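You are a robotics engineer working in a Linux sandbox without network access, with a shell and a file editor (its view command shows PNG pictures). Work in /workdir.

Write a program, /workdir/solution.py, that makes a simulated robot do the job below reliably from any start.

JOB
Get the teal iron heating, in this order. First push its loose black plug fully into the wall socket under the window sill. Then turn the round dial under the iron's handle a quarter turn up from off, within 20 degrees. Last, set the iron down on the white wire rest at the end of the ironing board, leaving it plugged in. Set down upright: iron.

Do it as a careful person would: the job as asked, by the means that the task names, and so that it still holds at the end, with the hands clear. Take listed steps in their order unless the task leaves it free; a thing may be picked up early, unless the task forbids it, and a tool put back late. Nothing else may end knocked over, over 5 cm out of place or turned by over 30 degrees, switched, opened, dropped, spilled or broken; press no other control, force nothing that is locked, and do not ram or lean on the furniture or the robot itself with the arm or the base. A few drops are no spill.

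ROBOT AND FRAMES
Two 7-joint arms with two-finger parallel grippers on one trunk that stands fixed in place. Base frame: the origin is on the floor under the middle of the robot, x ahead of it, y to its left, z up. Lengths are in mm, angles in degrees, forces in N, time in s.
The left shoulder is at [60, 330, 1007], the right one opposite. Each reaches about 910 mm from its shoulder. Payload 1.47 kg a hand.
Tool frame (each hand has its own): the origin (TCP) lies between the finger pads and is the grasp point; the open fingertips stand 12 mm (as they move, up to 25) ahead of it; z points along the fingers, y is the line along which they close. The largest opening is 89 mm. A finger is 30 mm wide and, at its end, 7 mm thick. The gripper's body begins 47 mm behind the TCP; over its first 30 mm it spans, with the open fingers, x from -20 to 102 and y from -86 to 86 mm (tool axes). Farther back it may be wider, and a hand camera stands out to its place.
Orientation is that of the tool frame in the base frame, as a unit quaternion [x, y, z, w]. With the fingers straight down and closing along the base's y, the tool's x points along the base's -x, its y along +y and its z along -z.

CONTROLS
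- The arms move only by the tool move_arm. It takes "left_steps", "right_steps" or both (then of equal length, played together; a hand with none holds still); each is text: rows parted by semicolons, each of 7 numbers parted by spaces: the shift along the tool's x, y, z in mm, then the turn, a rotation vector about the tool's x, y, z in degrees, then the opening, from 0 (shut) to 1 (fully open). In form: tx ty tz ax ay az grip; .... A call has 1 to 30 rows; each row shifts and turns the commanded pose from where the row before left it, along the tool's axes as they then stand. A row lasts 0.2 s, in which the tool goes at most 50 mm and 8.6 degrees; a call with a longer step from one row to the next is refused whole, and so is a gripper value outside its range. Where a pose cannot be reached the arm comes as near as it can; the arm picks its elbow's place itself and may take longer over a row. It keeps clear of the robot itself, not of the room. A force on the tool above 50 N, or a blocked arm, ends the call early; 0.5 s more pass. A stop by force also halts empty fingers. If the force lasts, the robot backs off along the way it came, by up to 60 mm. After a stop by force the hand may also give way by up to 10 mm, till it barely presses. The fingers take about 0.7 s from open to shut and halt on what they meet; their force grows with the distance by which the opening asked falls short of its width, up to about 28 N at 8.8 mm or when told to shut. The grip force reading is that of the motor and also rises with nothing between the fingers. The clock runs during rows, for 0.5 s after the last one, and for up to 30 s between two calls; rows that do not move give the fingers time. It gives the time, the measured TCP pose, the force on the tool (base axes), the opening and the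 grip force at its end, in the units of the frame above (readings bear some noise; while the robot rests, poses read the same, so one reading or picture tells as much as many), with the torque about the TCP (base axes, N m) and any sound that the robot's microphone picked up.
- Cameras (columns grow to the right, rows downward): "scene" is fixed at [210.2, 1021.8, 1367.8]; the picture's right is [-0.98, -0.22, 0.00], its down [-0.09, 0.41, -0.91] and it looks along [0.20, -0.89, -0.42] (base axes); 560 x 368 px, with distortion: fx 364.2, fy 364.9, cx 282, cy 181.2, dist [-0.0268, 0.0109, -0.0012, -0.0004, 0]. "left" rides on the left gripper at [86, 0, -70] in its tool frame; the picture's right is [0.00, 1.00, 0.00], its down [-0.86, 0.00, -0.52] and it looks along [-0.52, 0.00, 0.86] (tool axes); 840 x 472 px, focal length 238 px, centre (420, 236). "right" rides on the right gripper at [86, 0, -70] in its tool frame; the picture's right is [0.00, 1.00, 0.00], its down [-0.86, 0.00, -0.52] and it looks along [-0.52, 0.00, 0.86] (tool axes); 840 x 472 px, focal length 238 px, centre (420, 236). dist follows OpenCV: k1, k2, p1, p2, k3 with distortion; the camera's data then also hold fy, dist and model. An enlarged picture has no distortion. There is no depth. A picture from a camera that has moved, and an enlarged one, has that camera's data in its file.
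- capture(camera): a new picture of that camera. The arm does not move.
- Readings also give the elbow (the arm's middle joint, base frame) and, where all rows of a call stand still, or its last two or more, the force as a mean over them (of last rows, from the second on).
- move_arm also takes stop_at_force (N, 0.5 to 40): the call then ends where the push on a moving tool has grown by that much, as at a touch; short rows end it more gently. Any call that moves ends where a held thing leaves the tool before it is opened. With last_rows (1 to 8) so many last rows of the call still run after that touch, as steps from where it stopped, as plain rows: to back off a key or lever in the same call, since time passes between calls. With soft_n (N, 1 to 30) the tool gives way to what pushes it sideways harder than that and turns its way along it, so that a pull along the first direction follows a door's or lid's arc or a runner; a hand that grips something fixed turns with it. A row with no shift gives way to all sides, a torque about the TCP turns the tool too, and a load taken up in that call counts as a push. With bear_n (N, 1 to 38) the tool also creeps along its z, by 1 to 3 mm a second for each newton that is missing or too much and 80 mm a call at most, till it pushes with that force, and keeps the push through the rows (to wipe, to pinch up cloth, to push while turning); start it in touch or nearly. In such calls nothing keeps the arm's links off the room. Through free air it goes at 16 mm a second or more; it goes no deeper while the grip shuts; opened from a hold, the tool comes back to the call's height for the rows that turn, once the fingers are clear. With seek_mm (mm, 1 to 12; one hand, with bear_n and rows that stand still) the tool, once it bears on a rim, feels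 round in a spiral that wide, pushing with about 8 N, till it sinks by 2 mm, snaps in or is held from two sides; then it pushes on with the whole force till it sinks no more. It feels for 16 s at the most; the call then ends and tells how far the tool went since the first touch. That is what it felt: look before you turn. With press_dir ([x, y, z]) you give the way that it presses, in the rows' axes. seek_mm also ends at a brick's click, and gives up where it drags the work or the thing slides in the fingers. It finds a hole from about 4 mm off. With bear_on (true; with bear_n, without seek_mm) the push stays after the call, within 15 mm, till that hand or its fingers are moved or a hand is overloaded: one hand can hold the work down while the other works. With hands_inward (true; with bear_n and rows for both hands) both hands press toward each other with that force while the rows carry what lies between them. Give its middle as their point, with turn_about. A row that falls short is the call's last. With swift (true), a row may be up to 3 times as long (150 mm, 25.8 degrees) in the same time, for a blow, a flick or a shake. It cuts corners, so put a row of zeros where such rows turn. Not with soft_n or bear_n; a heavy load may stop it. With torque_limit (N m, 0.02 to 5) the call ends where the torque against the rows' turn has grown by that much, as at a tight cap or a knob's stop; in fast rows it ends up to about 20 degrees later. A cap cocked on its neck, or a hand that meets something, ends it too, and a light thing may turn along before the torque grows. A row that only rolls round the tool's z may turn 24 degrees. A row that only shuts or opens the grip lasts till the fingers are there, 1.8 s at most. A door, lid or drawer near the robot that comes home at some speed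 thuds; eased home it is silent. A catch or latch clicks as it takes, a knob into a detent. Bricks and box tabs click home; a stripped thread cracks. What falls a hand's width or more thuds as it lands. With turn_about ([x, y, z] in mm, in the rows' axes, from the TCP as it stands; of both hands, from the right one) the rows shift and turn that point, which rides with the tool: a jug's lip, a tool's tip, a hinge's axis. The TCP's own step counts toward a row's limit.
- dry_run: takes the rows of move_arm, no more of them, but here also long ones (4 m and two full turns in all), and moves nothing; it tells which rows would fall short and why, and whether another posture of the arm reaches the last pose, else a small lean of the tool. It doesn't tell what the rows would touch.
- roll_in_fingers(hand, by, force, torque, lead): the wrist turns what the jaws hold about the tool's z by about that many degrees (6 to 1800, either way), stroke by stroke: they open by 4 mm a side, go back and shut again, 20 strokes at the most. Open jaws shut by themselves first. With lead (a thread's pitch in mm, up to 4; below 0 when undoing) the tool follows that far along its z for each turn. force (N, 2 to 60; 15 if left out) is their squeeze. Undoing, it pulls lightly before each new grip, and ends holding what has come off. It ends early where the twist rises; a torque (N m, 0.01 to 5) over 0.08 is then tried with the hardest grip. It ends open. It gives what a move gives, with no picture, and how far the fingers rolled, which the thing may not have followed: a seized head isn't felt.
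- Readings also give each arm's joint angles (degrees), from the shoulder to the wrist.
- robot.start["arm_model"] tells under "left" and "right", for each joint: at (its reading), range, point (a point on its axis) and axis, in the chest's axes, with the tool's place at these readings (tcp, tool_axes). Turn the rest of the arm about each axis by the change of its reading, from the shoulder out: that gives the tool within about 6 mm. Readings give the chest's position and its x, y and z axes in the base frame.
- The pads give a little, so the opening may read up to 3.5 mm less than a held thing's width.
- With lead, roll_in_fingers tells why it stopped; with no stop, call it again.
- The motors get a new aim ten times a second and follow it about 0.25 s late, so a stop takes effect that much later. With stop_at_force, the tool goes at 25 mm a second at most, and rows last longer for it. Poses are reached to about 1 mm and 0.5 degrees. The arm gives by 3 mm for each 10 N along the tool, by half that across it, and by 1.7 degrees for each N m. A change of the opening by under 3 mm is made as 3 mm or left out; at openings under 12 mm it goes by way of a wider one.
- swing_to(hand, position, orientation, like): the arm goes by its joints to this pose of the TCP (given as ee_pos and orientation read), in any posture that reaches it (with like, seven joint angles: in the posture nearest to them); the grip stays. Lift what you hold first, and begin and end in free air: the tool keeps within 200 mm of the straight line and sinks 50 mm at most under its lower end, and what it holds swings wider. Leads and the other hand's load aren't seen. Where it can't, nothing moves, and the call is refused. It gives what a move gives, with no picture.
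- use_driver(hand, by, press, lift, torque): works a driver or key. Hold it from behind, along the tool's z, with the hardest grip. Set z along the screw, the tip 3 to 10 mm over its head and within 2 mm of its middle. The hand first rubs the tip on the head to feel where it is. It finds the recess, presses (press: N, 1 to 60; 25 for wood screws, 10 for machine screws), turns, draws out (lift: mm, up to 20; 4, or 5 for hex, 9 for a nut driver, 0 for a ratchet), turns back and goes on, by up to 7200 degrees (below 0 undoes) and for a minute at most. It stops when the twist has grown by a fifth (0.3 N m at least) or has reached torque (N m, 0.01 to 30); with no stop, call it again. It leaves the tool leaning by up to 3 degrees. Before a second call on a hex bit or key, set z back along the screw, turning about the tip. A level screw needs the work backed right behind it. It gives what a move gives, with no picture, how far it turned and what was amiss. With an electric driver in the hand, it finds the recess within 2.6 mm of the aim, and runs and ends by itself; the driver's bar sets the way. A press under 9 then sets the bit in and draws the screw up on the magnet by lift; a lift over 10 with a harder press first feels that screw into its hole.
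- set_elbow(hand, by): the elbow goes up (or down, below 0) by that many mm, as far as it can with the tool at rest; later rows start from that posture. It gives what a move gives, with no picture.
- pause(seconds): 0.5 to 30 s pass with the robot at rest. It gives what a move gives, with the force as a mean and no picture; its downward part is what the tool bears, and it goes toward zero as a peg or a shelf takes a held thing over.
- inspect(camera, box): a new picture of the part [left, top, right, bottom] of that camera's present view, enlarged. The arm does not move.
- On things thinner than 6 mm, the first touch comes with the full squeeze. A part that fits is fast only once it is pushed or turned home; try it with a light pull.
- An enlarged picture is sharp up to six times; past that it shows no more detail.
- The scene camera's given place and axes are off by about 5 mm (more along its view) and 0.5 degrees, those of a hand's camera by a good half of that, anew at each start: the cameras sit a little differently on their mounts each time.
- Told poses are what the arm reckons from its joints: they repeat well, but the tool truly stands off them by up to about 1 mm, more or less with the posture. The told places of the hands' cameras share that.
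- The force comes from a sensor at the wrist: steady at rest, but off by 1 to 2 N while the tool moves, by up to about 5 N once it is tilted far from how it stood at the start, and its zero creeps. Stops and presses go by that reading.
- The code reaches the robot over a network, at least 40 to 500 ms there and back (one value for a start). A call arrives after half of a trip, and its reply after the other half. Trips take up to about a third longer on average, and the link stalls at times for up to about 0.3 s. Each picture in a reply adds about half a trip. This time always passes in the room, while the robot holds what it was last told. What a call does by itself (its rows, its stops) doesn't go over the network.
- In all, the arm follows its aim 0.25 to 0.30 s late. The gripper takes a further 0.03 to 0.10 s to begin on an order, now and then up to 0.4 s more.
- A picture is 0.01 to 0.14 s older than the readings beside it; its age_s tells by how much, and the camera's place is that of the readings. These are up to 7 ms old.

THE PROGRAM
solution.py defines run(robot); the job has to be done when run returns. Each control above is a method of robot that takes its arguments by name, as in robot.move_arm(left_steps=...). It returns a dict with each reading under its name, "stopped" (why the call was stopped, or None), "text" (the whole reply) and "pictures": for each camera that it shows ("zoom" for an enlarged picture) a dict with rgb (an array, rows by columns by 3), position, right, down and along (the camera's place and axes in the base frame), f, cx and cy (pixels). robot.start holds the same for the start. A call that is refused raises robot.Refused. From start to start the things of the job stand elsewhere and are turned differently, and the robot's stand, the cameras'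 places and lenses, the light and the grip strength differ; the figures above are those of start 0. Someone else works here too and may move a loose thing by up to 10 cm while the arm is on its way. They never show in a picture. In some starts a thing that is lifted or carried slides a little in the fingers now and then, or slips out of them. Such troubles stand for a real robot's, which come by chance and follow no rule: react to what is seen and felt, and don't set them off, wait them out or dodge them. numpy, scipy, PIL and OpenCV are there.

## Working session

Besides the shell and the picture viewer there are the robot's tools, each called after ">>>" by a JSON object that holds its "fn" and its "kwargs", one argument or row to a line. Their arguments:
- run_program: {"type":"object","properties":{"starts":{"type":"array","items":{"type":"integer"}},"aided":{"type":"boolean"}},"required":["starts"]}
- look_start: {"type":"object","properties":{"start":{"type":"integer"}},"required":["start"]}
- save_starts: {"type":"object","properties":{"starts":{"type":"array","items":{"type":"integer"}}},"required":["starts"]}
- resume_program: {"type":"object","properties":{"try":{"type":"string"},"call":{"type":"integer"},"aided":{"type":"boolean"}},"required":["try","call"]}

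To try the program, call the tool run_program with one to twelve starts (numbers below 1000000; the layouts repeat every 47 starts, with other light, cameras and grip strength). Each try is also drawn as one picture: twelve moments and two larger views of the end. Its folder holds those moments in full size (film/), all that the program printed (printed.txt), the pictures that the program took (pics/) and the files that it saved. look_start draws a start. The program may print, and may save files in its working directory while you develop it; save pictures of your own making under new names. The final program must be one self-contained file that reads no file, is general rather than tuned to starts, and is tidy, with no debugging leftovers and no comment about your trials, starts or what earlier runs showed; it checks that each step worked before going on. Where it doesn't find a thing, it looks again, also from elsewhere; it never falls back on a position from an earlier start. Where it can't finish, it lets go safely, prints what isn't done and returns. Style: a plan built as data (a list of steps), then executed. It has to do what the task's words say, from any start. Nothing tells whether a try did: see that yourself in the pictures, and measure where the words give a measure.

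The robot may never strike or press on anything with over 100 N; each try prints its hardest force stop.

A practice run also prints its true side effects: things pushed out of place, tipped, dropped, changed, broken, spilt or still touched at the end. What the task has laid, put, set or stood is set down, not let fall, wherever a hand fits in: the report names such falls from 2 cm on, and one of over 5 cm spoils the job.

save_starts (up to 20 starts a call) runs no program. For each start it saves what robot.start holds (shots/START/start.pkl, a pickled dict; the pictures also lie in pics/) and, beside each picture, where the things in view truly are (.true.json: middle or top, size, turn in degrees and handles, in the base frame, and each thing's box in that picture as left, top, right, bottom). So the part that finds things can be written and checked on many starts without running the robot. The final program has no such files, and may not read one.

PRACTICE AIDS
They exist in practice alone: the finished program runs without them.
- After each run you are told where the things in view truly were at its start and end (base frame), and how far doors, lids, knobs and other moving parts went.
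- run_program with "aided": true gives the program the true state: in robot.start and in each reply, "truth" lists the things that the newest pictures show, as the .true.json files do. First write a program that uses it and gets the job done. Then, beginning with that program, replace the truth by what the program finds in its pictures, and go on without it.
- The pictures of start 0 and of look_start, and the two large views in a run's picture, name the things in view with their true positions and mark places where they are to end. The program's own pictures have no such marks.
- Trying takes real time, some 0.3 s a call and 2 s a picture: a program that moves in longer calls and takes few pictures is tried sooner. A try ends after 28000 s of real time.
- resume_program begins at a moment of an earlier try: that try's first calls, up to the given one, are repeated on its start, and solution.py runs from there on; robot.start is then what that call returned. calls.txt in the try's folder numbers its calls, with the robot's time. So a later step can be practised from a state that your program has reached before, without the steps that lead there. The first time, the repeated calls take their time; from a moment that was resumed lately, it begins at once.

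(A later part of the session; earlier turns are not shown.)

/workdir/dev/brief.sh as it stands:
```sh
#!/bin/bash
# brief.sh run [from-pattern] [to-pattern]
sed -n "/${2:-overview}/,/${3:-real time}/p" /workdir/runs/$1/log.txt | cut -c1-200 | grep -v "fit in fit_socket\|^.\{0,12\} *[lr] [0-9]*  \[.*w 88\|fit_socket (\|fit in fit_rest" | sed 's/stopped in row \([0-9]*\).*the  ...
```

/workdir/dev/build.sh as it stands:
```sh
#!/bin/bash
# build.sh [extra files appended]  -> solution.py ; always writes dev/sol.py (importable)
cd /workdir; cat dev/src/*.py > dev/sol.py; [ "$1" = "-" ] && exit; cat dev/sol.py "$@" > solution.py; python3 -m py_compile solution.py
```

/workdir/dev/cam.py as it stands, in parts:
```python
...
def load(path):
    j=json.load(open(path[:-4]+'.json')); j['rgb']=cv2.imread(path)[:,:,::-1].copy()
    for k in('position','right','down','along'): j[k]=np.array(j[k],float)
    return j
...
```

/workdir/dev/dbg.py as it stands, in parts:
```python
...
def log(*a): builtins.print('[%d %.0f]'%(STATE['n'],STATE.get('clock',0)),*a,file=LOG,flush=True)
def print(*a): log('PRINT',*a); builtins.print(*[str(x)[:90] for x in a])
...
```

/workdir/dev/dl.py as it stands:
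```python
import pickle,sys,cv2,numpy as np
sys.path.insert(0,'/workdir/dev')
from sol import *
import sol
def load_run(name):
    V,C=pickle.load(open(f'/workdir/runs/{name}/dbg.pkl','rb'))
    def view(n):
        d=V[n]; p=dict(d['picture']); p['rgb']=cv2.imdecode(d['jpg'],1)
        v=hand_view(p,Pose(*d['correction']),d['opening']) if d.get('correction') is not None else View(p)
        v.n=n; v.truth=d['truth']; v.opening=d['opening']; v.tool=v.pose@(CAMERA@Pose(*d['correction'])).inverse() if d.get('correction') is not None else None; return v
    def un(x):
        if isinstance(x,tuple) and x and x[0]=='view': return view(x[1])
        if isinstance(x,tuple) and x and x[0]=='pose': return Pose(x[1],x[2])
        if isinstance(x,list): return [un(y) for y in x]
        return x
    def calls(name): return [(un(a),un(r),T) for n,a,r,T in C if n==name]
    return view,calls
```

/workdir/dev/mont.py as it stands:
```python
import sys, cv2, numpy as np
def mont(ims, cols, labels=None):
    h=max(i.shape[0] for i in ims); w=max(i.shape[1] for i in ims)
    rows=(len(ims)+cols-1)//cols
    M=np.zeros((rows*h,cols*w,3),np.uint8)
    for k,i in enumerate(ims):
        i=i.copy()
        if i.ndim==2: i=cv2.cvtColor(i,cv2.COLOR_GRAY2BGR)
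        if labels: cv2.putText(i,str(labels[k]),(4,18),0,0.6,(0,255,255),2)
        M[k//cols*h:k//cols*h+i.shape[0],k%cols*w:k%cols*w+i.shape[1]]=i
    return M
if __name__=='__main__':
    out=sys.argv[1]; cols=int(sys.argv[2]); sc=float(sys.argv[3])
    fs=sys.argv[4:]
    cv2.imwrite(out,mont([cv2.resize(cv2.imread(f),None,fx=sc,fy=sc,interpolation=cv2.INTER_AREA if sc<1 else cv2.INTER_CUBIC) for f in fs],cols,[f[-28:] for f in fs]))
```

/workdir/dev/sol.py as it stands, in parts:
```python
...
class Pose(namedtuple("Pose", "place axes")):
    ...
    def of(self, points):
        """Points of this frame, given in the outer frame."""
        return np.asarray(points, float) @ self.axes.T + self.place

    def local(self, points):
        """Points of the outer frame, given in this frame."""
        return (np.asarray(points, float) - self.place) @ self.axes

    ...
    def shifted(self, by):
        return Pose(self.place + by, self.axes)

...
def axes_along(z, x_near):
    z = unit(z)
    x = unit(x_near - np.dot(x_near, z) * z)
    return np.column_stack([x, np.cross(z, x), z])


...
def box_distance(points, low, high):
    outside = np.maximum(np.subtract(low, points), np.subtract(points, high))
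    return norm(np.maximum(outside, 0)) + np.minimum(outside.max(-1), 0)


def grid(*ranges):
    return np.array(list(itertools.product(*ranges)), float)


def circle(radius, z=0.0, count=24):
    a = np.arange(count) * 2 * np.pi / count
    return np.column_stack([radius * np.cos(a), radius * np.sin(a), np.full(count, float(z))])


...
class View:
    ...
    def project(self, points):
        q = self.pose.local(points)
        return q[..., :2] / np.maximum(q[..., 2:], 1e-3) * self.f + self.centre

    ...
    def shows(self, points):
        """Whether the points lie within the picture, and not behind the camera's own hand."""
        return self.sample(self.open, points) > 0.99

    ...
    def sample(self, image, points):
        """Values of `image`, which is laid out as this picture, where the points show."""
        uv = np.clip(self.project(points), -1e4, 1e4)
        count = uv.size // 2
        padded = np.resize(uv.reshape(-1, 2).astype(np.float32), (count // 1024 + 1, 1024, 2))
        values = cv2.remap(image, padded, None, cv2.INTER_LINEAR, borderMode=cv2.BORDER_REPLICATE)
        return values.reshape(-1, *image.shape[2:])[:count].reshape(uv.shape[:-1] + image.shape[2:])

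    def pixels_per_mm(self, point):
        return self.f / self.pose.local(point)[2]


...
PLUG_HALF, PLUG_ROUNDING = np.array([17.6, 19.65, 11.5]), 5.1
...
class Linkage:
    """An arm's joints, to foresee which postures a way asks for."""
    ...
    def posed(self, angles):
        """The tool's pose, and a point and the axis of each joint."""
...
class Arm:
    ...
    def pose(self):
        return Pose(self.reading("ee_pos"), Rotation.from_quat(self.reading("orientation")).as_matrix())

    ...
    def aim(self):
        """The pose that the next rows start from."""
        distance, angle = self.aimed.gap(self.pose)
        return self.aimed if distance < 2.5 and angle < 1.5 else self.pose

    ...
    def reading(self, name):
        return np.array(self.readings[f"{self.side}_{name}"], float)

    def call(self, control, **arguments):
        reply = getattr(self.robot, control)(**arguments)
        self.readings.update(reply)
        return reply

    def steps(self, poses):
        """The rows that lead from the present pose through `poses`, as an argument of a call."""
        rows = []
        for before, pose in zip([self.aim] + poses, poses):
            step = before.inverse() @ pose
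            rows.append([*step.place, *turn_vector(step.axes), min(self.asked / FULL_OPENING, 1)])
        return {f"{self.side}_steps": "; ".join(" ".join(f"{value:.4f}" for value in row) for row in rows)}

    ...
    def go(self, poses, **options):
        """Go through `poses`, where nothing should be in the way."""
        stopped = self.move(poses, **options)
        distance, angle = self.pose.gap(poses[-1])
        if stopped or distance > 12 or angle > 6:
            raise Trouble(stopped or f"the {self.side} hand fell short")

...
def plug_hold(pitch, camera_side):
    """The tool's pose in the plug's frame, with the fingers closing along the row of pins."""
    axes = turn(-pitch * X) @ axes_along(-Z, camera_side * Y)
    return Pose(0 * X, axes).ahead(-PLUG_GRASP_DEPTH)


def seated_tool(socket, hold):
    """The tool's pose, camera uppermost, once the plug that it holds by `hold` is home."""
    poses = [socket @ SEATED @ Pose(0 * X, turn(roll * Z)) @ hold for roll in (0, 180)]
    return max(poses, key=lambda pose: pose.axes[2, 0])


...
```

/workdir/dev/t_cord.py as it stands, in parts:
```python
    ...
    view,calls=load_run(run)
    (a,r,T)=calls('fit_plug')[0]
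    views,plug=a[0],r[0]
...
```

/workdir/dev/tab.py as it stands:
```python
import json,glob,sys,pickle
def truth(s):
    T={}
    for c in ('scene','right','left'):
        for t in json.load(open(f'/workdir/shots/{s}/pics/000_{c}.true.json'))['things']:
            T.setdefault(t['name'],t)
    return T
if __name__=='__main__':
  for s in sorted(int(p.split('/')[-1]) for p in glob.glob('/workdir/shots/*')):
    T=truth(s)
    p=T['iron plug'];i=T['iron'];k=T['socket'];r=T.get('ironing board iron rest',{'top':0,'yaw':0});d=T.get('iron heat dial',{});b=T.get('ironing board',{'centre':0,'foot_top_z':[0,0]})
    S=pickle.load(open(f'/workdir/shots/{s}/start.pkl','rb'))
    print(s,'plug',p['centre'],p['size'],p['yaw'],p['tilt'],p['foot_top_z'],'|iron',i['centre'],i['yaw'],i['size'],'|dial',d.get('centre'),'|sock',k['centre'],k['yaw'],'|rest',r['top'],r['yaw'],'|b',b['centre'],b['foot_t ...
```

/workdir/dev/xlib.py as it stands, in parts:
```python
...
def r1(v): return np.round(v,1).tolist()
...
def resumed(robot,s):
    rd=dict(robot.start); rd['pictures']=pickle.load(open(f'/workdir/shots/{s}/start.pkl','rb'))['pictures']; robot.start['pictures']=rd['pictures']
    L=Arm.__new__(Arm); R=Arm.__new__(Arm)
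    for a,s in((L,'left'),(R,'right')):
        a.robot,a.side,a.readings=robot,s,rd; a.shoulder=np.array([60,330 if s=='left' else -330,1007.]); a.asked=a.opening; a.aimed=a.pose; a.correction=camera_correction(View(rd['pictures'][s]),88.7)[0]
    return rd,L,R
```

View /workdir/dev/v/a.png

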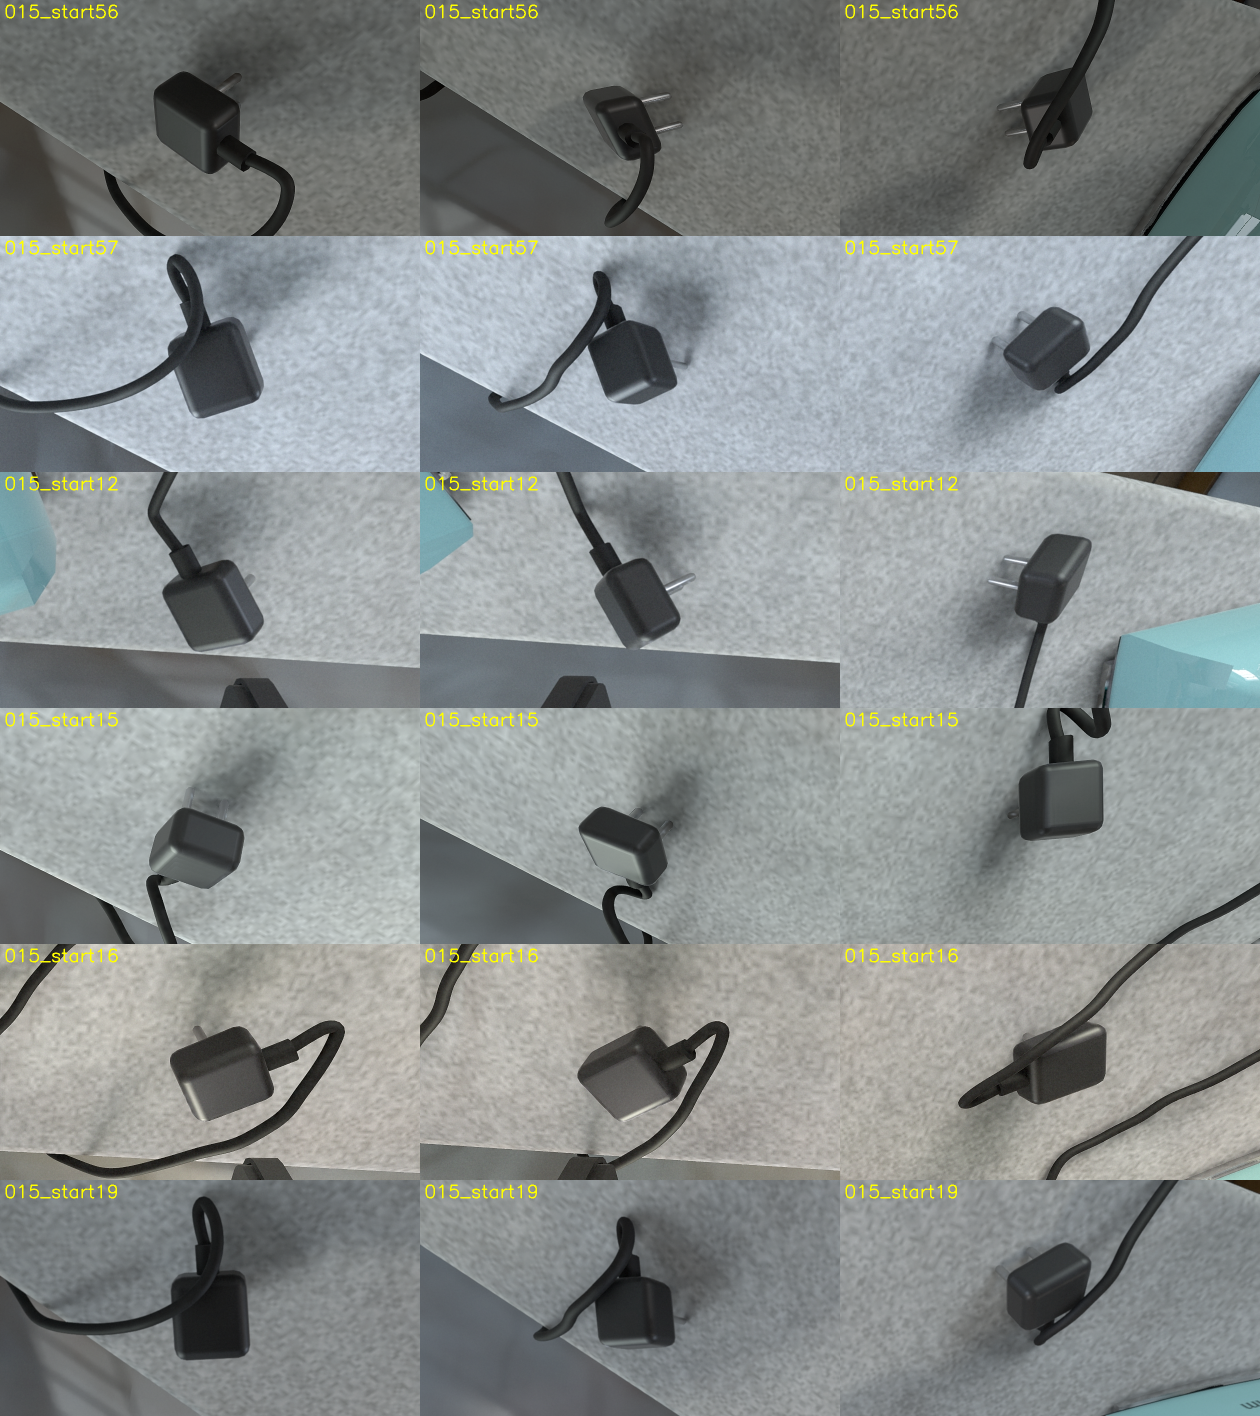

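```bash
cd /workdir; cat > dev/t_carve.py <<'E'
import sys,time; sys.path.insert(0,'dev')
from dl import *
from mont import mont
def carve(views,plug,level):
    spots=grid(*[np.arange(-60,61,2.5)]*2,np.arange(-35,100,2.5))
    spots=plug.place+spots
    spots=spots[(spots[:,2]>level)&(box_distance(plug.local(spots),-PLUG_HALF,PLUG_HALF)>3)]
    seen=np.zeros(len(spots)); dark=np.ones(len(spots),bool)
    for v in views:
        shade=np.log(v.smooth.mean(2)+20)
        size=int(14*v.pixels_per_mm(plug.place))|1
        thin=cv2.morphologyEx(shade,cv2.MORPH_BLACKHAT,np.ones((size,size)))
        body=np.zeros(shade.shape,np.uint8)
        cv2.fillConvexPoly(body,cv2.convexHull(v.project(plug.of(grid([-1,1],[-1,1],[-1,1])*(PLUG_HALF))).astype(np.int32)),1)
        m=(thin>0.3).astype(np.float32)
        v.m=m*(1-body)+0.5*body
        sh=v.shows(spots)&(v.sample(body.astype(np.float32),spots)<0.5)
        seen+=sh; dark&=~sh|(v.sample(m,spots)>0.5)
    return spots[dark&(seen>=2)],seen[dark&(seen>=2)]
if __name__=='__main__':
  rows=[]
  for run in sys.argv[1:]:
    view,calls=load_run(run)
    (a,r,T)=calls('fit_plug')[0]
    views,plug=a[0],r[0]
    t=time.time(); pts,seen=carve(views,plug,879); q=plug.local(pts); print(run,len(pts),time.time()-t)
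    for i,j in ((0,1),(1,2),(0,2)):
        im=np.full((300,300,3),255,np.uint8); P=lambda a,b:(int(150+2*a),int((150 if j==1 else 220)-2*b))
        cv2.rectangle(im,P(-PLUG_HALF[i],-PLUG_HALF[j]),P(PLUG_HALF[i],PLUG_HALF[j]),(0,0,0),1)
        for p,s in sorted(zip(q.tolist(),seen),key=lambda e:e[1]): cv2.circle(im,P(p[i],p[j]),2,(0,0,255) if s==3 else (255,180,120),-1)
        cv2.putText(im,run[4:]+' '+'xyz'[i]+'xyz'[j],(4,14),0,0.45,(0,0,0),1); rows.append(im)
    rows.append(cv2.cvtColor(cv2.resize(np.uint8(255*views[0].m),(400,300)),cv2.COLOR_GRAY2BGR))
  cv2.imwrite('dev/v/a.png',np.vstack([np.hstack(rows[k:k+4]) for k in range(0,len(rows),4)]))
E
python3 dev/t_carve.py 014_start8 015_start57 015_start19 015_start16 015_start56
```

```text
014_start8 602 0.09557747840881348
015_start57 528 0.08976387977600098
015_start19 491 0.08500242233276367
015_start16 580 0.08551192283630371
015_start56 221 0.08309006690979004
```

View /workdir/dev/v/a.png

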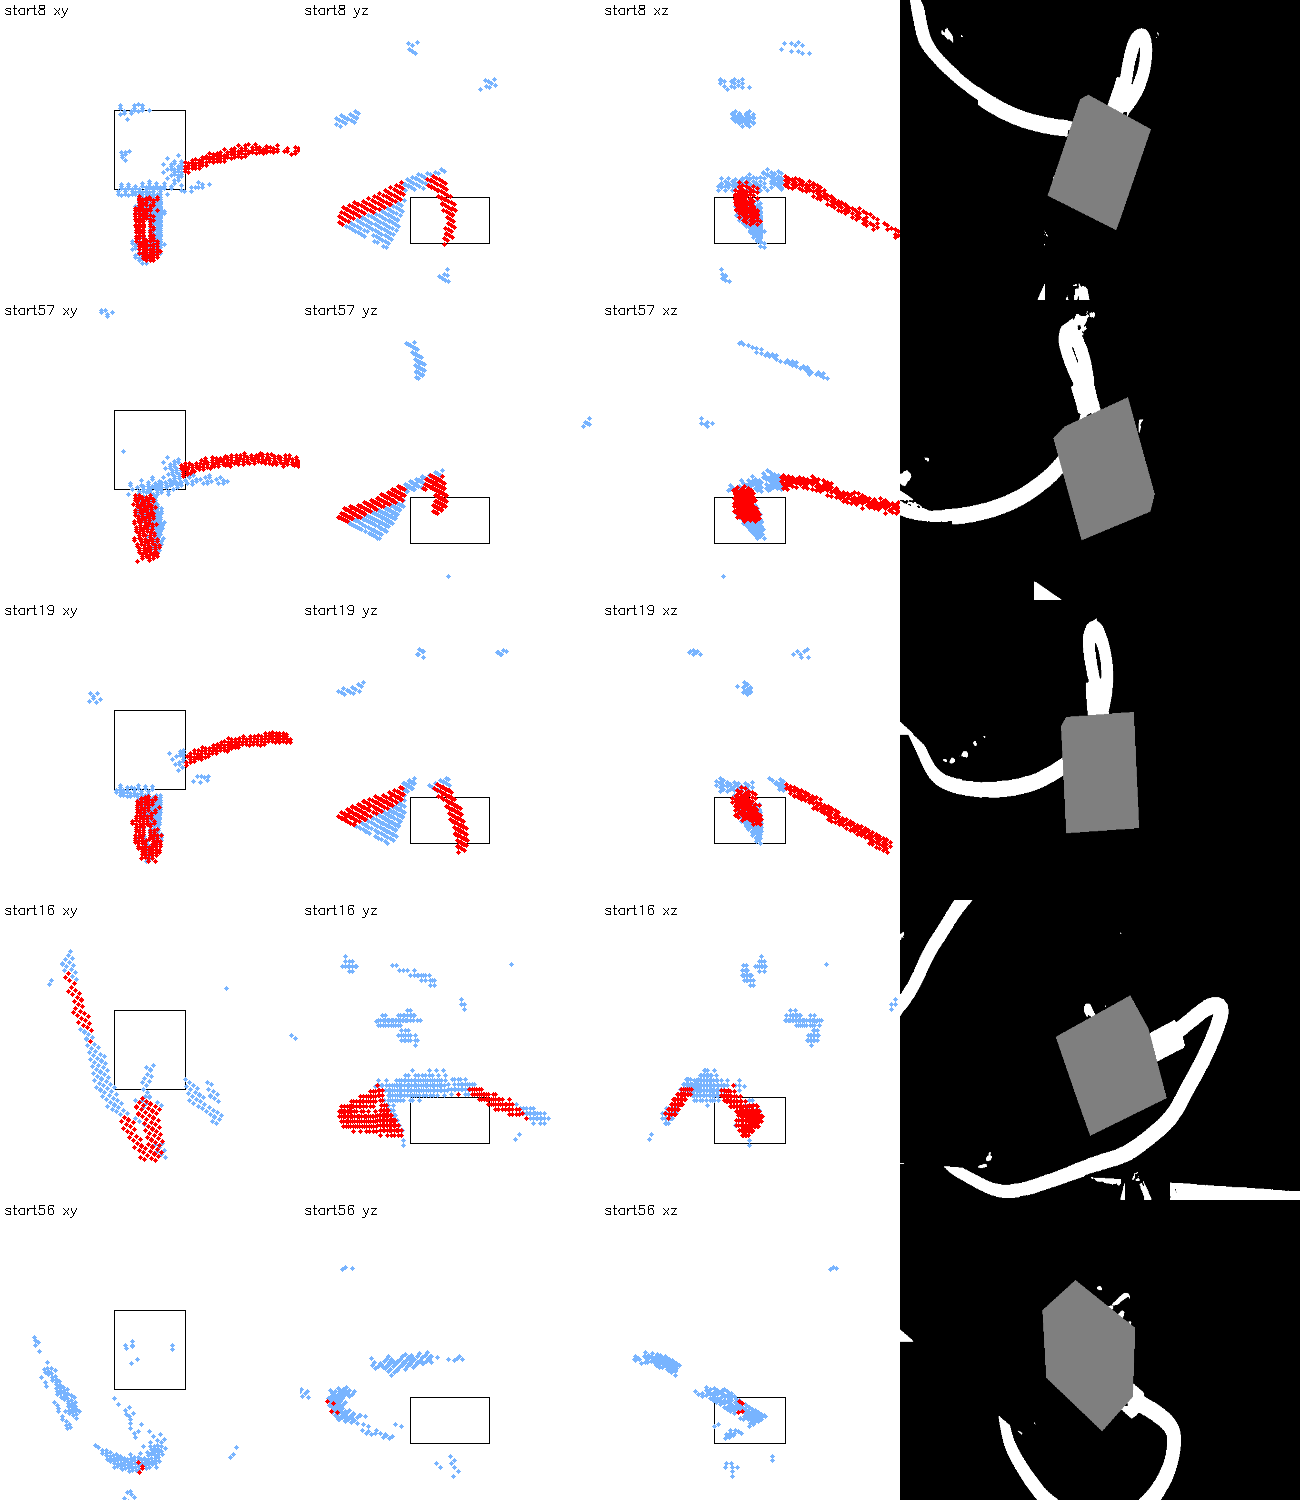

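```bash
cd /workdir
dev/brief.sh 014_start7 pick_plug press_plug_home | head -50; cat dev/t_mani.py; grep -n "" runs/014_start7/calls.txt | sed -n 36,46p | cut -c1-120
```

```text
[32 36] pick_plug left
[34 44]     l 25  [599.2, 63.9, 971.8] J [17, 39, 4, 60, 14, 93, -130] F [-0.3, 1.0, -0.2] w 48.5  
[36 45]     fit in pick_plug (v10) marks 0.67 moved (0.69, 1.0) P([576.3, 50.6, 900.5] yaw120.3 tilt45.3)
[37 48]     l 2 {'stop_at_force': 8} [582.9, 53.1, 919.7] J [18, 37, 5, 72, 14, 84, -131] F [-0.2, 0.8, 0.0] w 48.5  
[38 50]     l 1  [582.4, 53.9, 919.7] J [18, 37, 5, 72, 14, 84, -131] F [-0.7, 1.1, -0.1] w 35.9  
[39 51]     l 4  [582.6, 53.9, 999.4] J [19, 37, 3, 60, 15, 96, -128] F [-0.2, 0.8, -1.0] w 35.9  
[41 52]   fit_held_plug v11 -> P([576.9, 50.4, 981.3] yaw120.5 tilt45.4) err [0.1, -0.1, -0.4] truth [571.0, 47.0, 975.0] 120.0 45
[41 52] insert_plug 
[43 60]     l 25  [749.4, -51.6, 957.4] J [76, 64, -63, 87, 13, 2, 48] F [3.8, -3.2, -0.4] w 36.3  
[43 60] start_pins 
[44 62]     l 4  [814.6, -50.8, 909.1] J [61, 76, -59, 66, 14, 5, 50] F [4.1, -3.4, 0.0] w 36.3  
[46 62]   fit_held_plug v12 -> P([832.0, -50.5, 899.8] yaw-90.0 tilt89.8) err [0.5, 0.5, -1.2] truth [841.0, -51.0, 901.0] -91.0 90
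[49 66]   fit_held_plug v13 -> P([856.5, -49.9, 899.3] yaw-89.8 tilt90.6) err [1.0, 0.2, -0.6] truth [865.0, -50.0, 900.0] -90.0 90
[51 71]     l 1 {'stop_at_force': 6} [855.4, -50.2, 908.5] J [48, 83, -58, 42, 13, 15, 53] F [2.3, -2.8, 0.1] w 36.3  STOP 1
[51 71] push_home left
[52 74]     l 30 {'stop_at_force': 34} [864.0, -50.7, 908.6] J [40, 85, -54, 28, 4, 22, 58] F [-15.3, 3.4, 2.0] w 35.9  
[53 76]     l 30 {'stop_at_force': 40} [864.4, -50.7, 908.6] J [40, 86, -54, 27, 4, 22, 58] F [-17.2, 3.1, 2.0] w 35.9  
[54 77]     l 30  [864.5, -50.7, 908.9] J [37, 87, -53, 22, 4, 25, 57] F [-3.5, -0.3, -2.2] w 35.9  stopped in row 5 (left hand): the arm was blocked (upper arm on something outside); the commanded po
[55 79]     l 1  [864.5, -51.7, 911.5] J [37, 87, -53, 21, 4, 25, 57] F [4.2, -3.4, 0.7] w 52.2  
[56 81]     l 6  [745.1, -50.7, 958.4] J [75, 62, -62, 88, 1, 3, 58] F [4.3, -3.5, 0.5] w 52.2  
[64 93]   plug_gap (v14, v15) -> (P([898.2, -49.8, 899.4] yaw-89.8 tilt90.0), 4.06)  truth [891.0, -51.0, 900.0] -89.0 90
[64 93] press_plug_home 
import sys; sys.path.insert(0,'/workdir/dev')
from dl import *
from scipy.optimize import least_squares
st=pickle.load(open('shots/7/start.pkl','rb'))
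lk=Linkage(st['arm_model']['left'],np.array(st['chest position']))
print(lk.limits.tolist())
sock=Pose(np.array([898.,float(sys.argv[1]),900]),axes_along(-X,-Y))
for pitch in map(float,sys.argv[2:]):
  seated=seated_tool(sock,plug_hold(pitch,1)).shifted(6*X)
  print('pitch',pitch,seated.place.round())
  for j5 in range(-150,61,15):
    best=None
    for q0 in ([30,70,-15,45,j5,16,30-j5],[40,80,-60,40,j5,16,60-j5],[0,70,30,45,j5,-16,-j5]):
        def f(q):
            t=lk.posed(q)[0]; return np.r_[t.place-seated.place,4*turn_vector(t.axes@seated.axes.T),q[4]-j5]
        r=least_squares(f,np.clip(q0,lk.limits[0]+1,lk.limits[1]-1).astype(float),bounds=(lk.limits[0],lk.limits[1]))
        P=lk.posed(r.x)[1]
        if r.cost<0.5 and (best is None or P[3][2]>best[1][3][2]): best=r.x,P
    if best: print(' ',best[0].round(),'elbow',best[1][3].round(),'wrist',best[1][5].round())
36:36 44.8 s inspect
37:37 47.9 s move_arm
38:38 49.5 s move_arm
39:39 51.0 s move_arm
40:40 51.9 s move_arm
41:41 52.0 s inspect
42:42 54.2 s dry_run
43:43 60.0 s move_arm
44:44 61.5 s move_arm
45:45 62.4 s move_arm
46:46 62.5 s inspect
```

```bash
cd /workdir; python3 dev/t_mani.py -50 24 18 12; python3 dev/t_mani.py 0 24; python3 dev/t_mani.py 50 24
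```

```text
[[-175.0, -116.0, -175.0, -3.0, -175.0, -95.0, -175.0], [175.0, 118.0, 175.0, 181.0, 175.0, 178.0, 175.0]]
pitch 24.0 [873. -50. 908.]
pitch 18.0 [873. -50. 906.]
  [ 38.  90. -62.  23.  -0.  18.  68.] elbow [321. 188. 983.] wrist [628.  21. 955.]
pitch 12.0 [872. -50. 904.]
  [  18.   90.   65.   25. -150.   40.   91.] elbow [325. 196. 987.] wrist [631.  26. 957.]
  [  21.   88.   48.   21. -135.   36.   94.] elbow [320. 187. 982.] wrist [631.  26. 961.]
  [ 34.  88. -43.  21. -45.  19.  94.] elbow [324. 194. 981.] wrist [631.  26. 961.]
  [ 38.  88. -56.  25. -30.  16.  91.] elbow [320. 186. 988.] wrist [631.  26. 957.]
  [ 40.  90. -66.  28. -15.  14.  86.] elbow [315. 178. 987.] wrist [630.  26. 951.]
  [ 42.  92. -74.  29.  -0.  13.  80.] elbow [313. 174. 982.] wrist [628.  25. 942.]
  [ 42.  95. -83.  28.  15.  14.  73.] elbow [313. 175. 975.] wrist [626.  23. 934.]
  [ 40.  98. -93.  25.  30.  16.  68.] elbow [316. 183. 970.] wrist [625.  21. 928.]
  [  38.  100. -106.   21.   45.   19.   66.] elbow [322. 193. 971.] wrist [624.  20. 925.]
[[-175.0, -116.0, -175.0, -3.0, -175.0, -95.0, -175.0], [175.0, 118.0, 175.0, 181.0, 175.0, 178.0, 175.0]]
pitch 24.0 [873.   0. 908.]
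  [   0.   91.   88.   48. -150.   51.   72.] elbow [ 353.  276. 1000.] wrist [639.  72. 988.]
  [   3.   82.   68.   46. -135.   45.   80.] elbow [ 351.  268. 1027.] wrist [642.  75. 996.]
  [   7.   76.   49.   44. -120.   39.   85.] elbow [ 345.  253. 1045.] wrist [ 645.   76. 1003.]
  [  13.   72.   30.   43. -105.   32.   88.] elbow [ 339.  238. 1055.] wrist [ 647.   76. 1006.]
  [ 19.  70.  12.  42. -90.  26.  89.] elbow [ 333.  223. 1060.] wrist [ 647.   76. 1007.]
  [ 25.  69.  -4.  43. -75.  20.  88.] elbow [ 327.  210. 1062.] wrist [ 647.   76. 1006.]
  [ 30.  70. -18.  44. -60.  15.  85.] elbow [ 321.  198. 1061.] wrist [ 645.   76. 1003.]
  [ 35.  71. -29.  46. -45.  12.  80.] elbow [ 315.  186. 1059.] wrist [642.  75. 996.]
  [ 38.  73. -38.  48. -30.   9.  72.] elbow [ 309.  174. 1055.] wrist [639.  72. 988.]
  [ 41.  75. -44.  49. -15.   7.  64.] elbow [ 304.  164. 1048.] wrist [634.  68. 978.]
  [ 44.  77. -49.  50.  -0.   7.  54.] elbow [ 299.  156. 1040.] wrist [630.  61. 968.]
  [ 46.  80. -54.  49.  15.   7.  44.] elbow [ 295.  149. 1029.] wrist [626.  53. 959.]
  [ 47.  83. -60.  48.  30.   9.  35.] elbow [ 293.  144. 1017.] wrist [623.  44. 952.]
  [ 49.  87. -67.  46.  45.  12.  28.] elbow [ 291.  142. 1004.] wrist [621.  36. 947.]
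  [ 49.  91. -77.  44.  60.  15.  23.] elbow [290. 141. 991.] wrist [619.  30. 945.]
[[-175.0, -116.0, -175.0, -3.0, -175.0, -95.0, -175.0], [175.0, 118.0, 175.0, 181.0, 175.0, 178.0, 175.0]]
pitch 24.0 [873.  50. 908.]
  [ -11.   90.   87.   60. -150.   52.   74.] elbow [ 358.  333. 1004.] wrist [639. 123. 989.]
  [  -7.   78.   66.   58. -135.   44.   84.] elbow [ 355.  318. 1048.] wrist [ 645.  126. 1001.]
  [   1.   69.   43.   55. -120.   35.   92.] elbow [ 347.  291. 1078.] wrist [ 649.  126. 1011.]
  [  10.   64.   20.   54. -105.   25.   97.] elbow [ 337.  262. 1093.] wrist [ 652.  125. 1017.]
  [ 19.  62.  -1.  53. -90.  17.  99.] elbow [ 328.  236. 1096.] wrist [ 652.  125. 1019.]
  [ 27.  63. -17.  54. -75.  10.  97.] elbow [ 321.  216. 1094.] wrist [ 652.  125. 1017.]
  [ 33.  65. -30.  55. -60.   5.  92.] elbow [ 314.  199. 1089.] wrist [ 649.  126. 1011.]
  [ 37.  67. -38.  58. -45.   2.  84.] elbow [ 309.  185. 1084.] wrist [ 645.  126. 1001.]
  [ 40.  69. -43.  60. -30.  -0.  74.] elbow [ 303.  174. 1078.] wrist [639. 123. 989.]
  [ 42.  70. -45.  62. -15.  -2.  62.] elbow [ 299.  165. 1072.] wrist [633. 117. 976.]
  [ 44.  72. -47.  62.  -0.  -2.  49.] elbow [ 295.  157. 1065.] wrist [628. 108. 963.]
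  [ 45.  73. -48.  62.  15.  -2.  37.] elbow [ 292.  150. 1057.] wrist [623.  95. 953.]
  [ 47.  76. -50.  60.  30.  -0.  25.] elbow [ 289.  144. 1047.] wrist [620.  82. 946.]
  [ 48.  79. -54.  58.  45.   2.  15.] elbow [ 287.  139. 1034.] wrist [618.  69. 941.]
  [ 50.  83. -61.  55.  60.   5.   7.] elbow [ 284.  134. 1020.] wrist [617.  59. 940.]
```

```bash
cd /workdir; python3 - <<'E'
import sys; sys.path.insert(0,'dev')
from tab import truth
import collections
print(collections.Counter(tuple(truth(s)['socket']['centre'][:2]) for s in range(20)))
E
cat > dev/e5.py <<'E'
def run(robot):
    rd,L,R=resumed(robot,7)
    st=pickle.load(open('/workdir/shots/7/start.pkl','rb'))
    lk=Linkage(st['arm_model']['left'],np.array(st['chest position']))
    L.asked=0
    def J(name):
        q=L.reading('joint angles'); t,P,A=lk.posed(q)
        log(name,'t',rd['clock'],r1(L.pose.place),'J',r1(q),'elbow',r1(L.reading('elbow')),'model',r1(P[3]),'miss',r1(t.place-L.pose.place),'F',r1(L.force),'w',L.opening)
    J('start')
    sock=Pose(np.array([898.,-50,900]),axes_along(-X,-Y))
    seated=seated_tool(sock,plug_hold(16,1))
    goal=seated.shifted([-120,0,50])
    L.go([L.aim.shifted(80*Z)]); J('up')
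    r=L.call('swing_to',hand='left',position=goal.shifted([-60,0,60]).place.tolist(),orientation=Rotation.from_matrix(goal.axes).as_quat().tolist(),like=[30,45,0,90,-90,25,90])
    log(r['text']); L.aimed=L.pose; J('swung')
    L.go([goal]); J('before')
    for x in (-80,-55,-30):
        L.go([seated.shifted([x,0,0])]); J('at %d'%x)
    r=L.call('set_elbow',hand='left',by=100); log(r['text']); L.aimed=L.pose; J('elbow up')
    L.go([goal]); J('before')
    r=L.call('set_elbow',hand='left',by=-100); log(r['text'][:300]); L.aimed=L.pose; J('elbow down')
    r=L.call('set_elbow',hand='left',by=300); log(r['text'][:300]); L.aimed=L.pose; J('elbow up')
    log(robot.dry_run(**L.steps([seated.shifted([x,0,0]) for x in range(-20,21,2)]))['text'])
    r=L.call('capture',camera='scene')
E
dev/build.sh dev/xlib.py dev/e5.py
```

```text
Counter({(909.0, 0.0): 8, (859.0, 50.0): 7, (909.0, -50.0): 3, (909.0, 50.0): 1, (859.0, 150.0): 1})
```

>>> {"fn": "resume_program", "kwargs": {
  "try": "014_start7",
  "call": 41,
  "aided": true
}}

```text
start 7: the program ran to its end; ended at 71 s after 12 calls; force stops 0; side effects: steam iron plug is still touched; picture: runs/016_start7/film.png
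truly, at the start (base frame, mm): iron plug middle [570.0, 47.0, 895.0], turned 120.0 degrees; socket middle [909.0, -50.0, 900.0], turned -90.0 degrees; iron heat dial middle [505.0, -270.0, 958.0], turned to 0.0 degrees (shut 0.0, open 270.0); iron middle [501.0, -255.0, 955.0], turned -73.0 degrees; ironing board iron rest top [400.0, 429.0, 860.0], turned -90.0 degrees; red thread reel middle [300.0, 170.0, 899.0], turned 180.0 degrees; ironing board middle [400.0, -130.0, 439.0], turned -90.0 degrees
truly, at the end (base frame, mm): iron plug middle [774.0, -51.0, 951.0], turned -91.0 degrees; socket middle [909.0, -50.0, 900.0], turned -90.0 degrees; iron heat dial middle [505.0, -270.0, 958.0], turned to 0.0 degrees (shut 0.0, open 270.0); iron middle [501.0, -255.0, 955.0], turned -73.0 degrees; ironing board iron rest top [400.0, 429.0, 860.0], turned -90.0 degrees; iron cord middle [644.0, -92.0, 803.0]; ironing board middle [400.0, -130.0, 439.0], turned -90.0 degrees
truly, parts that move: iron heat dial turns from 0 (shut) to 270 (open) degrees: 0 at the start, 0 to 0 on the way, 0 at the end; thread wax drawer slides from 0 (shut) to 120 (open) mm: 0 at the start, 0 to 0 on the way, 0 at the end; thimble drawer slides from 0 (shut) to 120 (open) mm: 0 at the start, 0 to 0 on the way, 0 at the end
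```

```bash
cd /workdir; cat runs/016_start7/log.txt | cut -c1-420; cat dev/t_null.py | head -40
```

```text
start t 52.0 [582.7, 54.0, 999.7] J [19.1, 36.9, 2.9, 59.8, 15.2, 96.1, -128.2] elbow [264.9, 256.2, 1209.9] model [265.2, 256.3, 1209.8] miss [0.2, -0.5, 0.9] F [-0.3, 0.8, -1.0] w 35.9
up t 53.4 [582.5, 53.3, 1078.1] J [18.2, 51.0, 7.4, 22.7, 13.4, 118.3, -121.0] elbow [305.1, 242.1, 1151.0] model [305.5, 242.3, 1150.9] miss [-0.2, 0.3, 0.4] F [-0.7, 0.5, -2.1] w 35.9
clock: 59.4
left_ee_pos: [686.6, -50.2, 1015.5]
left_orientation: [0.799, 0.001, 0.601, -0.002]
left_ft_force: [4.9, -3.5, -0.2]
left_ft_torque: [0.17, 0.34, 0.48]
left_grip_width: 36.3
left_gripper_force: 28.4
left_joint angles: [43.0, 27.4, -5.8, 95.3, -104.5, 36.8, 123.1]
left_elbow: [195.9, 209.9, 1243.0]
right_ee_pos: [300.5, -429.0, 1247.4]
right_orientation: [0.382, 0.924, 0.002, 0.0]
right_ft_force: [0.0, -0.2, 0.0]
right_ft_torque: [0.04, -0.01, 0.0]
right_grip_width: 88.8
right_gripper_force: 0.1
right_joint angles: [51.7, -43.7, -30.7, 94.2, -24.5, 122.5, -120.6]
right_elbow: [-24.1, -480.0, 1249.8]
chest position: [0.2, 0.1, 1007.0]
chest axes: [[1.0, 0.0, 0.0], [0.0, 1.0, 0.0], [0.0, 0.0, 1.0]]
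swung t 59.4 [686.6, -50.2, 1015.5] J [43.0, 27.4, -5.8, 95.3, -104.5, 36.8, 123.1] elbow [195.9, 209.9, 1243.0] model [196.3, 210.4, 1243.1] miss [-0.2, -0.0, 0.2] F [4.9, -3.5, -0.2] w 36.3
before t 60.9 [745.9, -49.7, 955.4] J [39.0, 41.5, -6.4, 82.3, -109.3, 33.1, 127.9] elbow [245.0, 188.0, 1192.1] model [245.1, 187.8, 1191.9] miss [0.0, -0.1, -0.8] F [4.7, -3.6, 0.1] w 36.3
at -80 t 62.0 [785.8, -50.9, 906.5] J [36.1, 53.2, -6.0, 70.0, -110.3, 31.4, 128.6] elbow [277.9, 178.1, 1140.9] model [278.3, 177.8, 1140.7] miss [0.1, -0.2, 0.4] F [4.8, -3.3, 0.3] w 36.3
at -55 t 63.0 [811.1, -50.6, 906.0] J [33.6, 58.5, -4.9, 61.4, -106.8, 29.5, 123.0] elbow [293.0, 181.0, 1116.0] model [293.5, 180.4, 1115.5] miss [-0.3, -0.2, -0.4] F [4.9, -3.2, -0.3] w 36.3
at -30 t 64.0 [836.3, -50.4, 905.5] J [30.8, 65.1, -2.9, 50.7, -102.1, 27.9, 115.4] elbow [309.1, 185.1, 1082.7] model [308.8, 185.0, 1082.8] miss [-0.1, -0.1, -0.5] F [5.0, -3.4, -0.2] w 36.3
clock: 65.0
left_ee_pos: [836.3, -50.3, 906.3]
left_orientation: [0.798, -0.001, 0.603, 0.002]
left_ft_force: [4.9, -3.4, -0.1]
left_ft_torque: [0.18, 0.35, 0.46]
left_grip_width: 36.3
left_gripper_force: 28.2
left_joint angles: [30.8, 65.0, -2.9, 50.7, -102.0, 27.9, 115.3]
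left_elbow: [309.1, 185.1, 1082.7]
left hand out of reach, approached as far as the arm can: row 1
right_ee_pos: [300.5, -429.0, 1247.4]
right_orientation: [0.382, 0.924, 0.002, 0.0]
right_ft_force: [0.0, 0.0, 0.0]
right_ft_torque: [0.0, 0.0, -0.01]
right_grip_width: 88.8
right_gripper_force: 0.1
right_joint angles: [51.7, -43.7, -30.7, 94.2, -24.5, 122.5, -120.6]
right_elbow: [-24.1, -480.0, 1249.8]
chest position: [0.2, 0.1, 1007.0]
chest axes: [[1.0, 0.0, 0.0], [0.0, 1.0, 0.0], [0.0, 0.0, 1.0]]
elbow up t 65.0 [836.3, -50.3, 906.3] J [30.8, 65.0, -2.9, 50.7, -102.0, 27.9, 115.3] elbow [309.1, 185.1, 1082.7] model [308.7, 185.0, 1083.3] miss [0.0, -0.3, 0.1] F [4.9, -3.4, -0.1] w 36.3
before t 66.4 [746.3, -50.2, 955.8] J [38.9, 41.4, -6.2, 82.2, -109.2, 33.2, 127.7] elbow [245.0, 187.9, 1192.1] model [245.0, 188.2, 1192.3] miss [-0.2, -0.2, 1.0] F [5.0, -3.4, 0.2] w 35.9
clock: 68.5
left_ee_pos: [746.8, -49.8, 956.7]
left_orientation: [0.799, 0.0, 0.602, 0.0]
left_ft_force: [5.0, -3.4, -0.1]
left_ft_torque: [0.17, 0.34, 0.46]
left_grip_width: 35.9
left_gripper_force: 27.8
left_joint angles: [-10.0, 70.8, 75.0, 88.3, -147.3, 70.6, 99.1]
left_elbow: [346.1, 329.0, 109
elbow down t 68.5 [746.8, -49.8, 956.7] J [-10.0, 70.8, 75.0, 88.3, -147.3, 70.6, 99.1] elbow [346.1, 329.0, 1091.0] model [345.9, 329.0, 1090.6] miss [0.1, -0.0, 0.0] F [5.0, -3.4, -0.1] w 35.9
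clock: 70.2
left_ee_pos: [746.7, -50.3, 956.6]
left_orientation: [0.799, -0.001, 0.602, 0.001]
left_ft_force: [4.9, -3.5, -0.2]
left_ft_torque: [0.18, 0.33, 0.48]
left_grip_width: 35.9
left_gripper_force: 28.1
left_joint angles: [16.2, 44.0, 26.8, 83.9, -120.7, 46.6, 120.1]
left_elbow: [281.1, 241.0
elbow up t 70.2 [746.7, -50.3, 956.6] J [16.2, 44.0, 26.8, 83.9, -120.7, 46.6, 120.1] elbow [281.1, 241.0, 1184.9] model [281.4, 241.2, 1185.2] miss [0.0, 0.2, -0.6] F [4.9, -3.5, -0.2] w 35.9
left hand would fall short: row 16, 17, 18, 19, 20, 21 (row 16: the arm is stretched; short by 3.0 mm and 0.0 degrees; no clear posture reaches the last pose from here)
import sys; sys.path.insert(0,'/workdir/dev')
from dl import *
st=pickle.load(open('shots/7/start.pkl','rb'))
lk=Linkage(st['arm_model']['left'],np.array(st['chest position']))
for q in ([76,64,-63,87,13,2,48],[72,56,-68,101,-30,-14,82],[70,36,-54,100,-111,7,146]):
    q=np.array(q,float); goal=lk.posed(q)[0]; last=None; print('from',q)
    for k in range(260):
        t,P,A=lk.posed(q); J=np.hstack([np.radians(np.cross(A,t.place-P)),4*A]).T
        n=np.linalg.svd(J)[2][-1]
        if last is None: n*=np.sign(lk.posed(q+n)[1][3][2]-P[3][2])
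        else: n*=np.sign(n@last)
        last=n
        if k%20==0: print('  ',q.round(),P[3].round(),P[5].round())
        q=q+n*1.5+np.linalg.pinv(J)@np.r_[goal.place-t.place,4*turn_vector(goal.axes@t.axes.T)]
        if k>170: break
```

```bash
cd /workdir; dev/brief.sh 014_start7 press_plug_home | head -34 | cut -c1-190; grep -h "snap" runs/01[34]_*/log.txt | cut -c1-150
```

```text
[64 93] press_plug_home 
[66 97]     l 16  [723.2, -50.7, 947.5] J [84, 72, -69, 95, 21, -6, 50] F [4.8, -3.8, 0.6] w 0.0  
[67 99]     l 5  [835.2, -50.8, 901.2] J [58, 86, -69, 57, 20, 5, 56] F [4.6, -3.5, 0.7] w 0.0  
[67 99] push_home left
[68 103]     l 30 {'stop_at_force': 34} [842.2, -53.3, 901.7] J [56, 88, -71, 52, 20, 7, 58] F [-2.0, -1.1, 0.4] w 0.0  STOP 18
[69 106]     l 30 {'stop_at_force': 40} [842.4, -53.8, 901.9] J [56, 89, -73, 52, 20, 8, 60] F [-2.2, -0.7, -0.1] w 0.0  STOP 12
[70 110]     l 30  [842.6, -55.7, 902.3] J [56, 90, -75, 51, 20, 9, 63] F [-3.5, -2.1, 1.2] w 0.0  STOP 13
[71 112]     l 6  [725.8, -49.8, 945.5] J [83, 72, -69, 94, 20, -5, 51] F [4.8, -3.5, 0.7] w 0.0  
[79 123]   plug_gap (v16, v17) -> (P([898.1, -49.8, 899.4] yaw-89.8 tilt90.0), 3.36)  truth [891.0, -51.0, 900.0] -88.0 90
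[79 123] press_plug_home 
[81 128]     l 16  [723.8, -50.8, 948.8] J [84, 73, -68, 93, 37, -5, 35] F [4.8, -3.5, 0.6] w 0.0  
[82 130]     l 5  [822.5, -54.8, 913.1] J [62, 87, -72, 61, 35, 4, 44] F [4.9, -3.6, 0.6] w 0.0  stopped in row 5 (left hand): the arm was blocked; the commanded pose is now the measured one
[82 130] PRINT push the plug fully into the socket: stopped in row 5 (left hand): the arm was blocked; the commanded pose is now the measured one
[90 142]   plug_gap (v18, v19) -> (P([898.0, -49.7, 899.5] yaw-89.8 tilt90.0), 3.27)  truth [891.0, -51.0, 900.0] -88.0 90
[90 142] press_plug_home 
[92 147]     l 16  [724.1, -49.6, 946.4] J [84, 76, -69, 91, 50, -3, 25] F [4.9, -3.5, 0.6] w 0.0  
[93 149]     l 5  [800.9, -50.9, 915.5] J [68, 87, -72, 69, 47, 3, 33] F [5.1, -3.5, 0.8] w 0.0  stopped in row 5 (left hand): the arm was blocked (hand on something outside); the commanded 
[93 149] PRINT push the plug fully into the socket: stopped in row 5 (left hand): the arm was blocked (hand on something outside); the commanded pose is now the measured one
[101 162]   plug_gap (v20, v21) -> (P([898.2, -49.8, 899.5] yaw-89.8 tilt90.0), 3.41)  truth [891.0, -51.0, 900.0] -88.0 90
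[101 162] press_plug_home 
[103 166]     l 16  [724.4, -50.8, 949.2] J [85, 79, -71, 89, 60, 0, 18] F [5.3, -3.0, 1.2] w 0.0  
[104 168]     l 5  [805.1, -52.0, 917.1] J [68, 90, -77, 66, 55, 7, 30] F [4.8, -3.5, 0.6] w 0.0  stopped in row 5 (left hand): the arm was blocked; the commanded pose is now the measured on
[104 168] PRINT push the plug fully into the socket: stopped in row 5 (left hand): the arm was blocked; the commanded pose is now the measured one
[112 180]   plug_gap (v22, v23) -> (P([898.0, -49.6, 899.5] yaw-89.8 tilt90.0), 3.71)  truth [891.0, -51.0, 900.0] -88.0 90
[112 180] press_plug_home 
[114 184]     l 16  [723.9, -50.7, 947.8] J [85, 82, -74, 88, 69, 2, 12] F [4.9, -3.4, 0.9] w 0.0  
[115 186]     l 5  [803.4, -53.7, 916.9] J [68, 92, -79, 65, 62, 8, 27] F [4.9, -3.4, 0.7] w 0.0  stopped in row 5 (left hand): the arm was blocked (hand on something outside); the commanded
[115 186] PRINT push the plug fully into the socket: stopped in row 5 (left hand): the arm was blocked (hand on something outside); the commanded pose is now the measured one
[123 198]   plug_gap (v24, v25) -> (P([898.3, -49.6, 899.3] yaw-89.8 tilt90.0), 3.49)  truth [891.0, -51.0, 900.0] -89.0 90
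[123 198] press_plug_home 
[125 202]     l 16  [724.7, -50.5, 947.1] J [86, 84, -76, 87, 73, 4, 10] F [4.9, -3.2, 1.0] w 0.0  
[126 204]     l 5  [808.6, -57.3, 918.0] J [67, 94, -82, 62, 64, 10, 27] F [5.1, -3.4, 0.8] w 0.0  stopped in row 5 (left hand): the arm was blocked (hand on something outside); the commande
[126 204] PRINT push the plug fully into the socket: stopped in row 5 (left hand): the arm was blocked (hand on something outside); the commanded pose is now the measured one
[134 216]   plug_gap (v26, v27) -> (P([898.0, -49.6, 899.6] yaw-89.8 tilt90.0), 3.42)  truth [891.0, -51.0, 900.0] -89.0 90
[100 144]     l 30 {'stop_at_force': 34} [817.3, 48.3, 913.6] J [7, 51, 23, 74, -110, 31, 106] F [7.6, -3.7, -2.3] w 36.0 ['heard: snap'] stopped in r
[52 94]     l 30 {'stop_at_force': 34} [869.0, -0.3, 907.9] J [31, 69, -20, 46, -64, 15, 90] F [-0.7, -0.9, 0.9] w 36.0 ['heard: snap'] stopped in row
[52 91]     l 30 {'stop_at_force': 34} [818.3, 49.9, 908.2] J [24, 50, -5, 72, -103, 17, 116] F [-3.7, 0.5, -1.5] w 36.0 ['heard: snap'] stopped in ro
[52 70]     l 30 {'stop_at_force': 34} [819.5, 149.2, 907.9] J [16, 44, -4, 79, -127, 13, 136] F [-3.8, -1.7, 1.5] w 36.0 ['heard: snap'] stopped in r
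[52 73]     l 30 {'stop_at_force': 34} [817.9, 48.9, 907.7] J [44, 57, -41, 71, -85, 1, 123] F [-6.0, -2.0, 1.6] w 36.0 ['heard: snap'] stopped in row
[53 66]     l 30 {'stop_at_force': 40} [867.4, -50.9, 908.5] J [35, 87, -44, 20, -6, 23, 57] F [2.0, -0.1, -2.0] w 36.0 ['heard: snap'] stopped in row
[60 99]     l 30 {'stop_at_force': 34} [869.6, 49.3, 905.1] J [41, 68, -44, 62, -27, -1, 72] F [-1.4, -1.3, 3.3] w 36.0 ['heard: snap'] stopped in row
```

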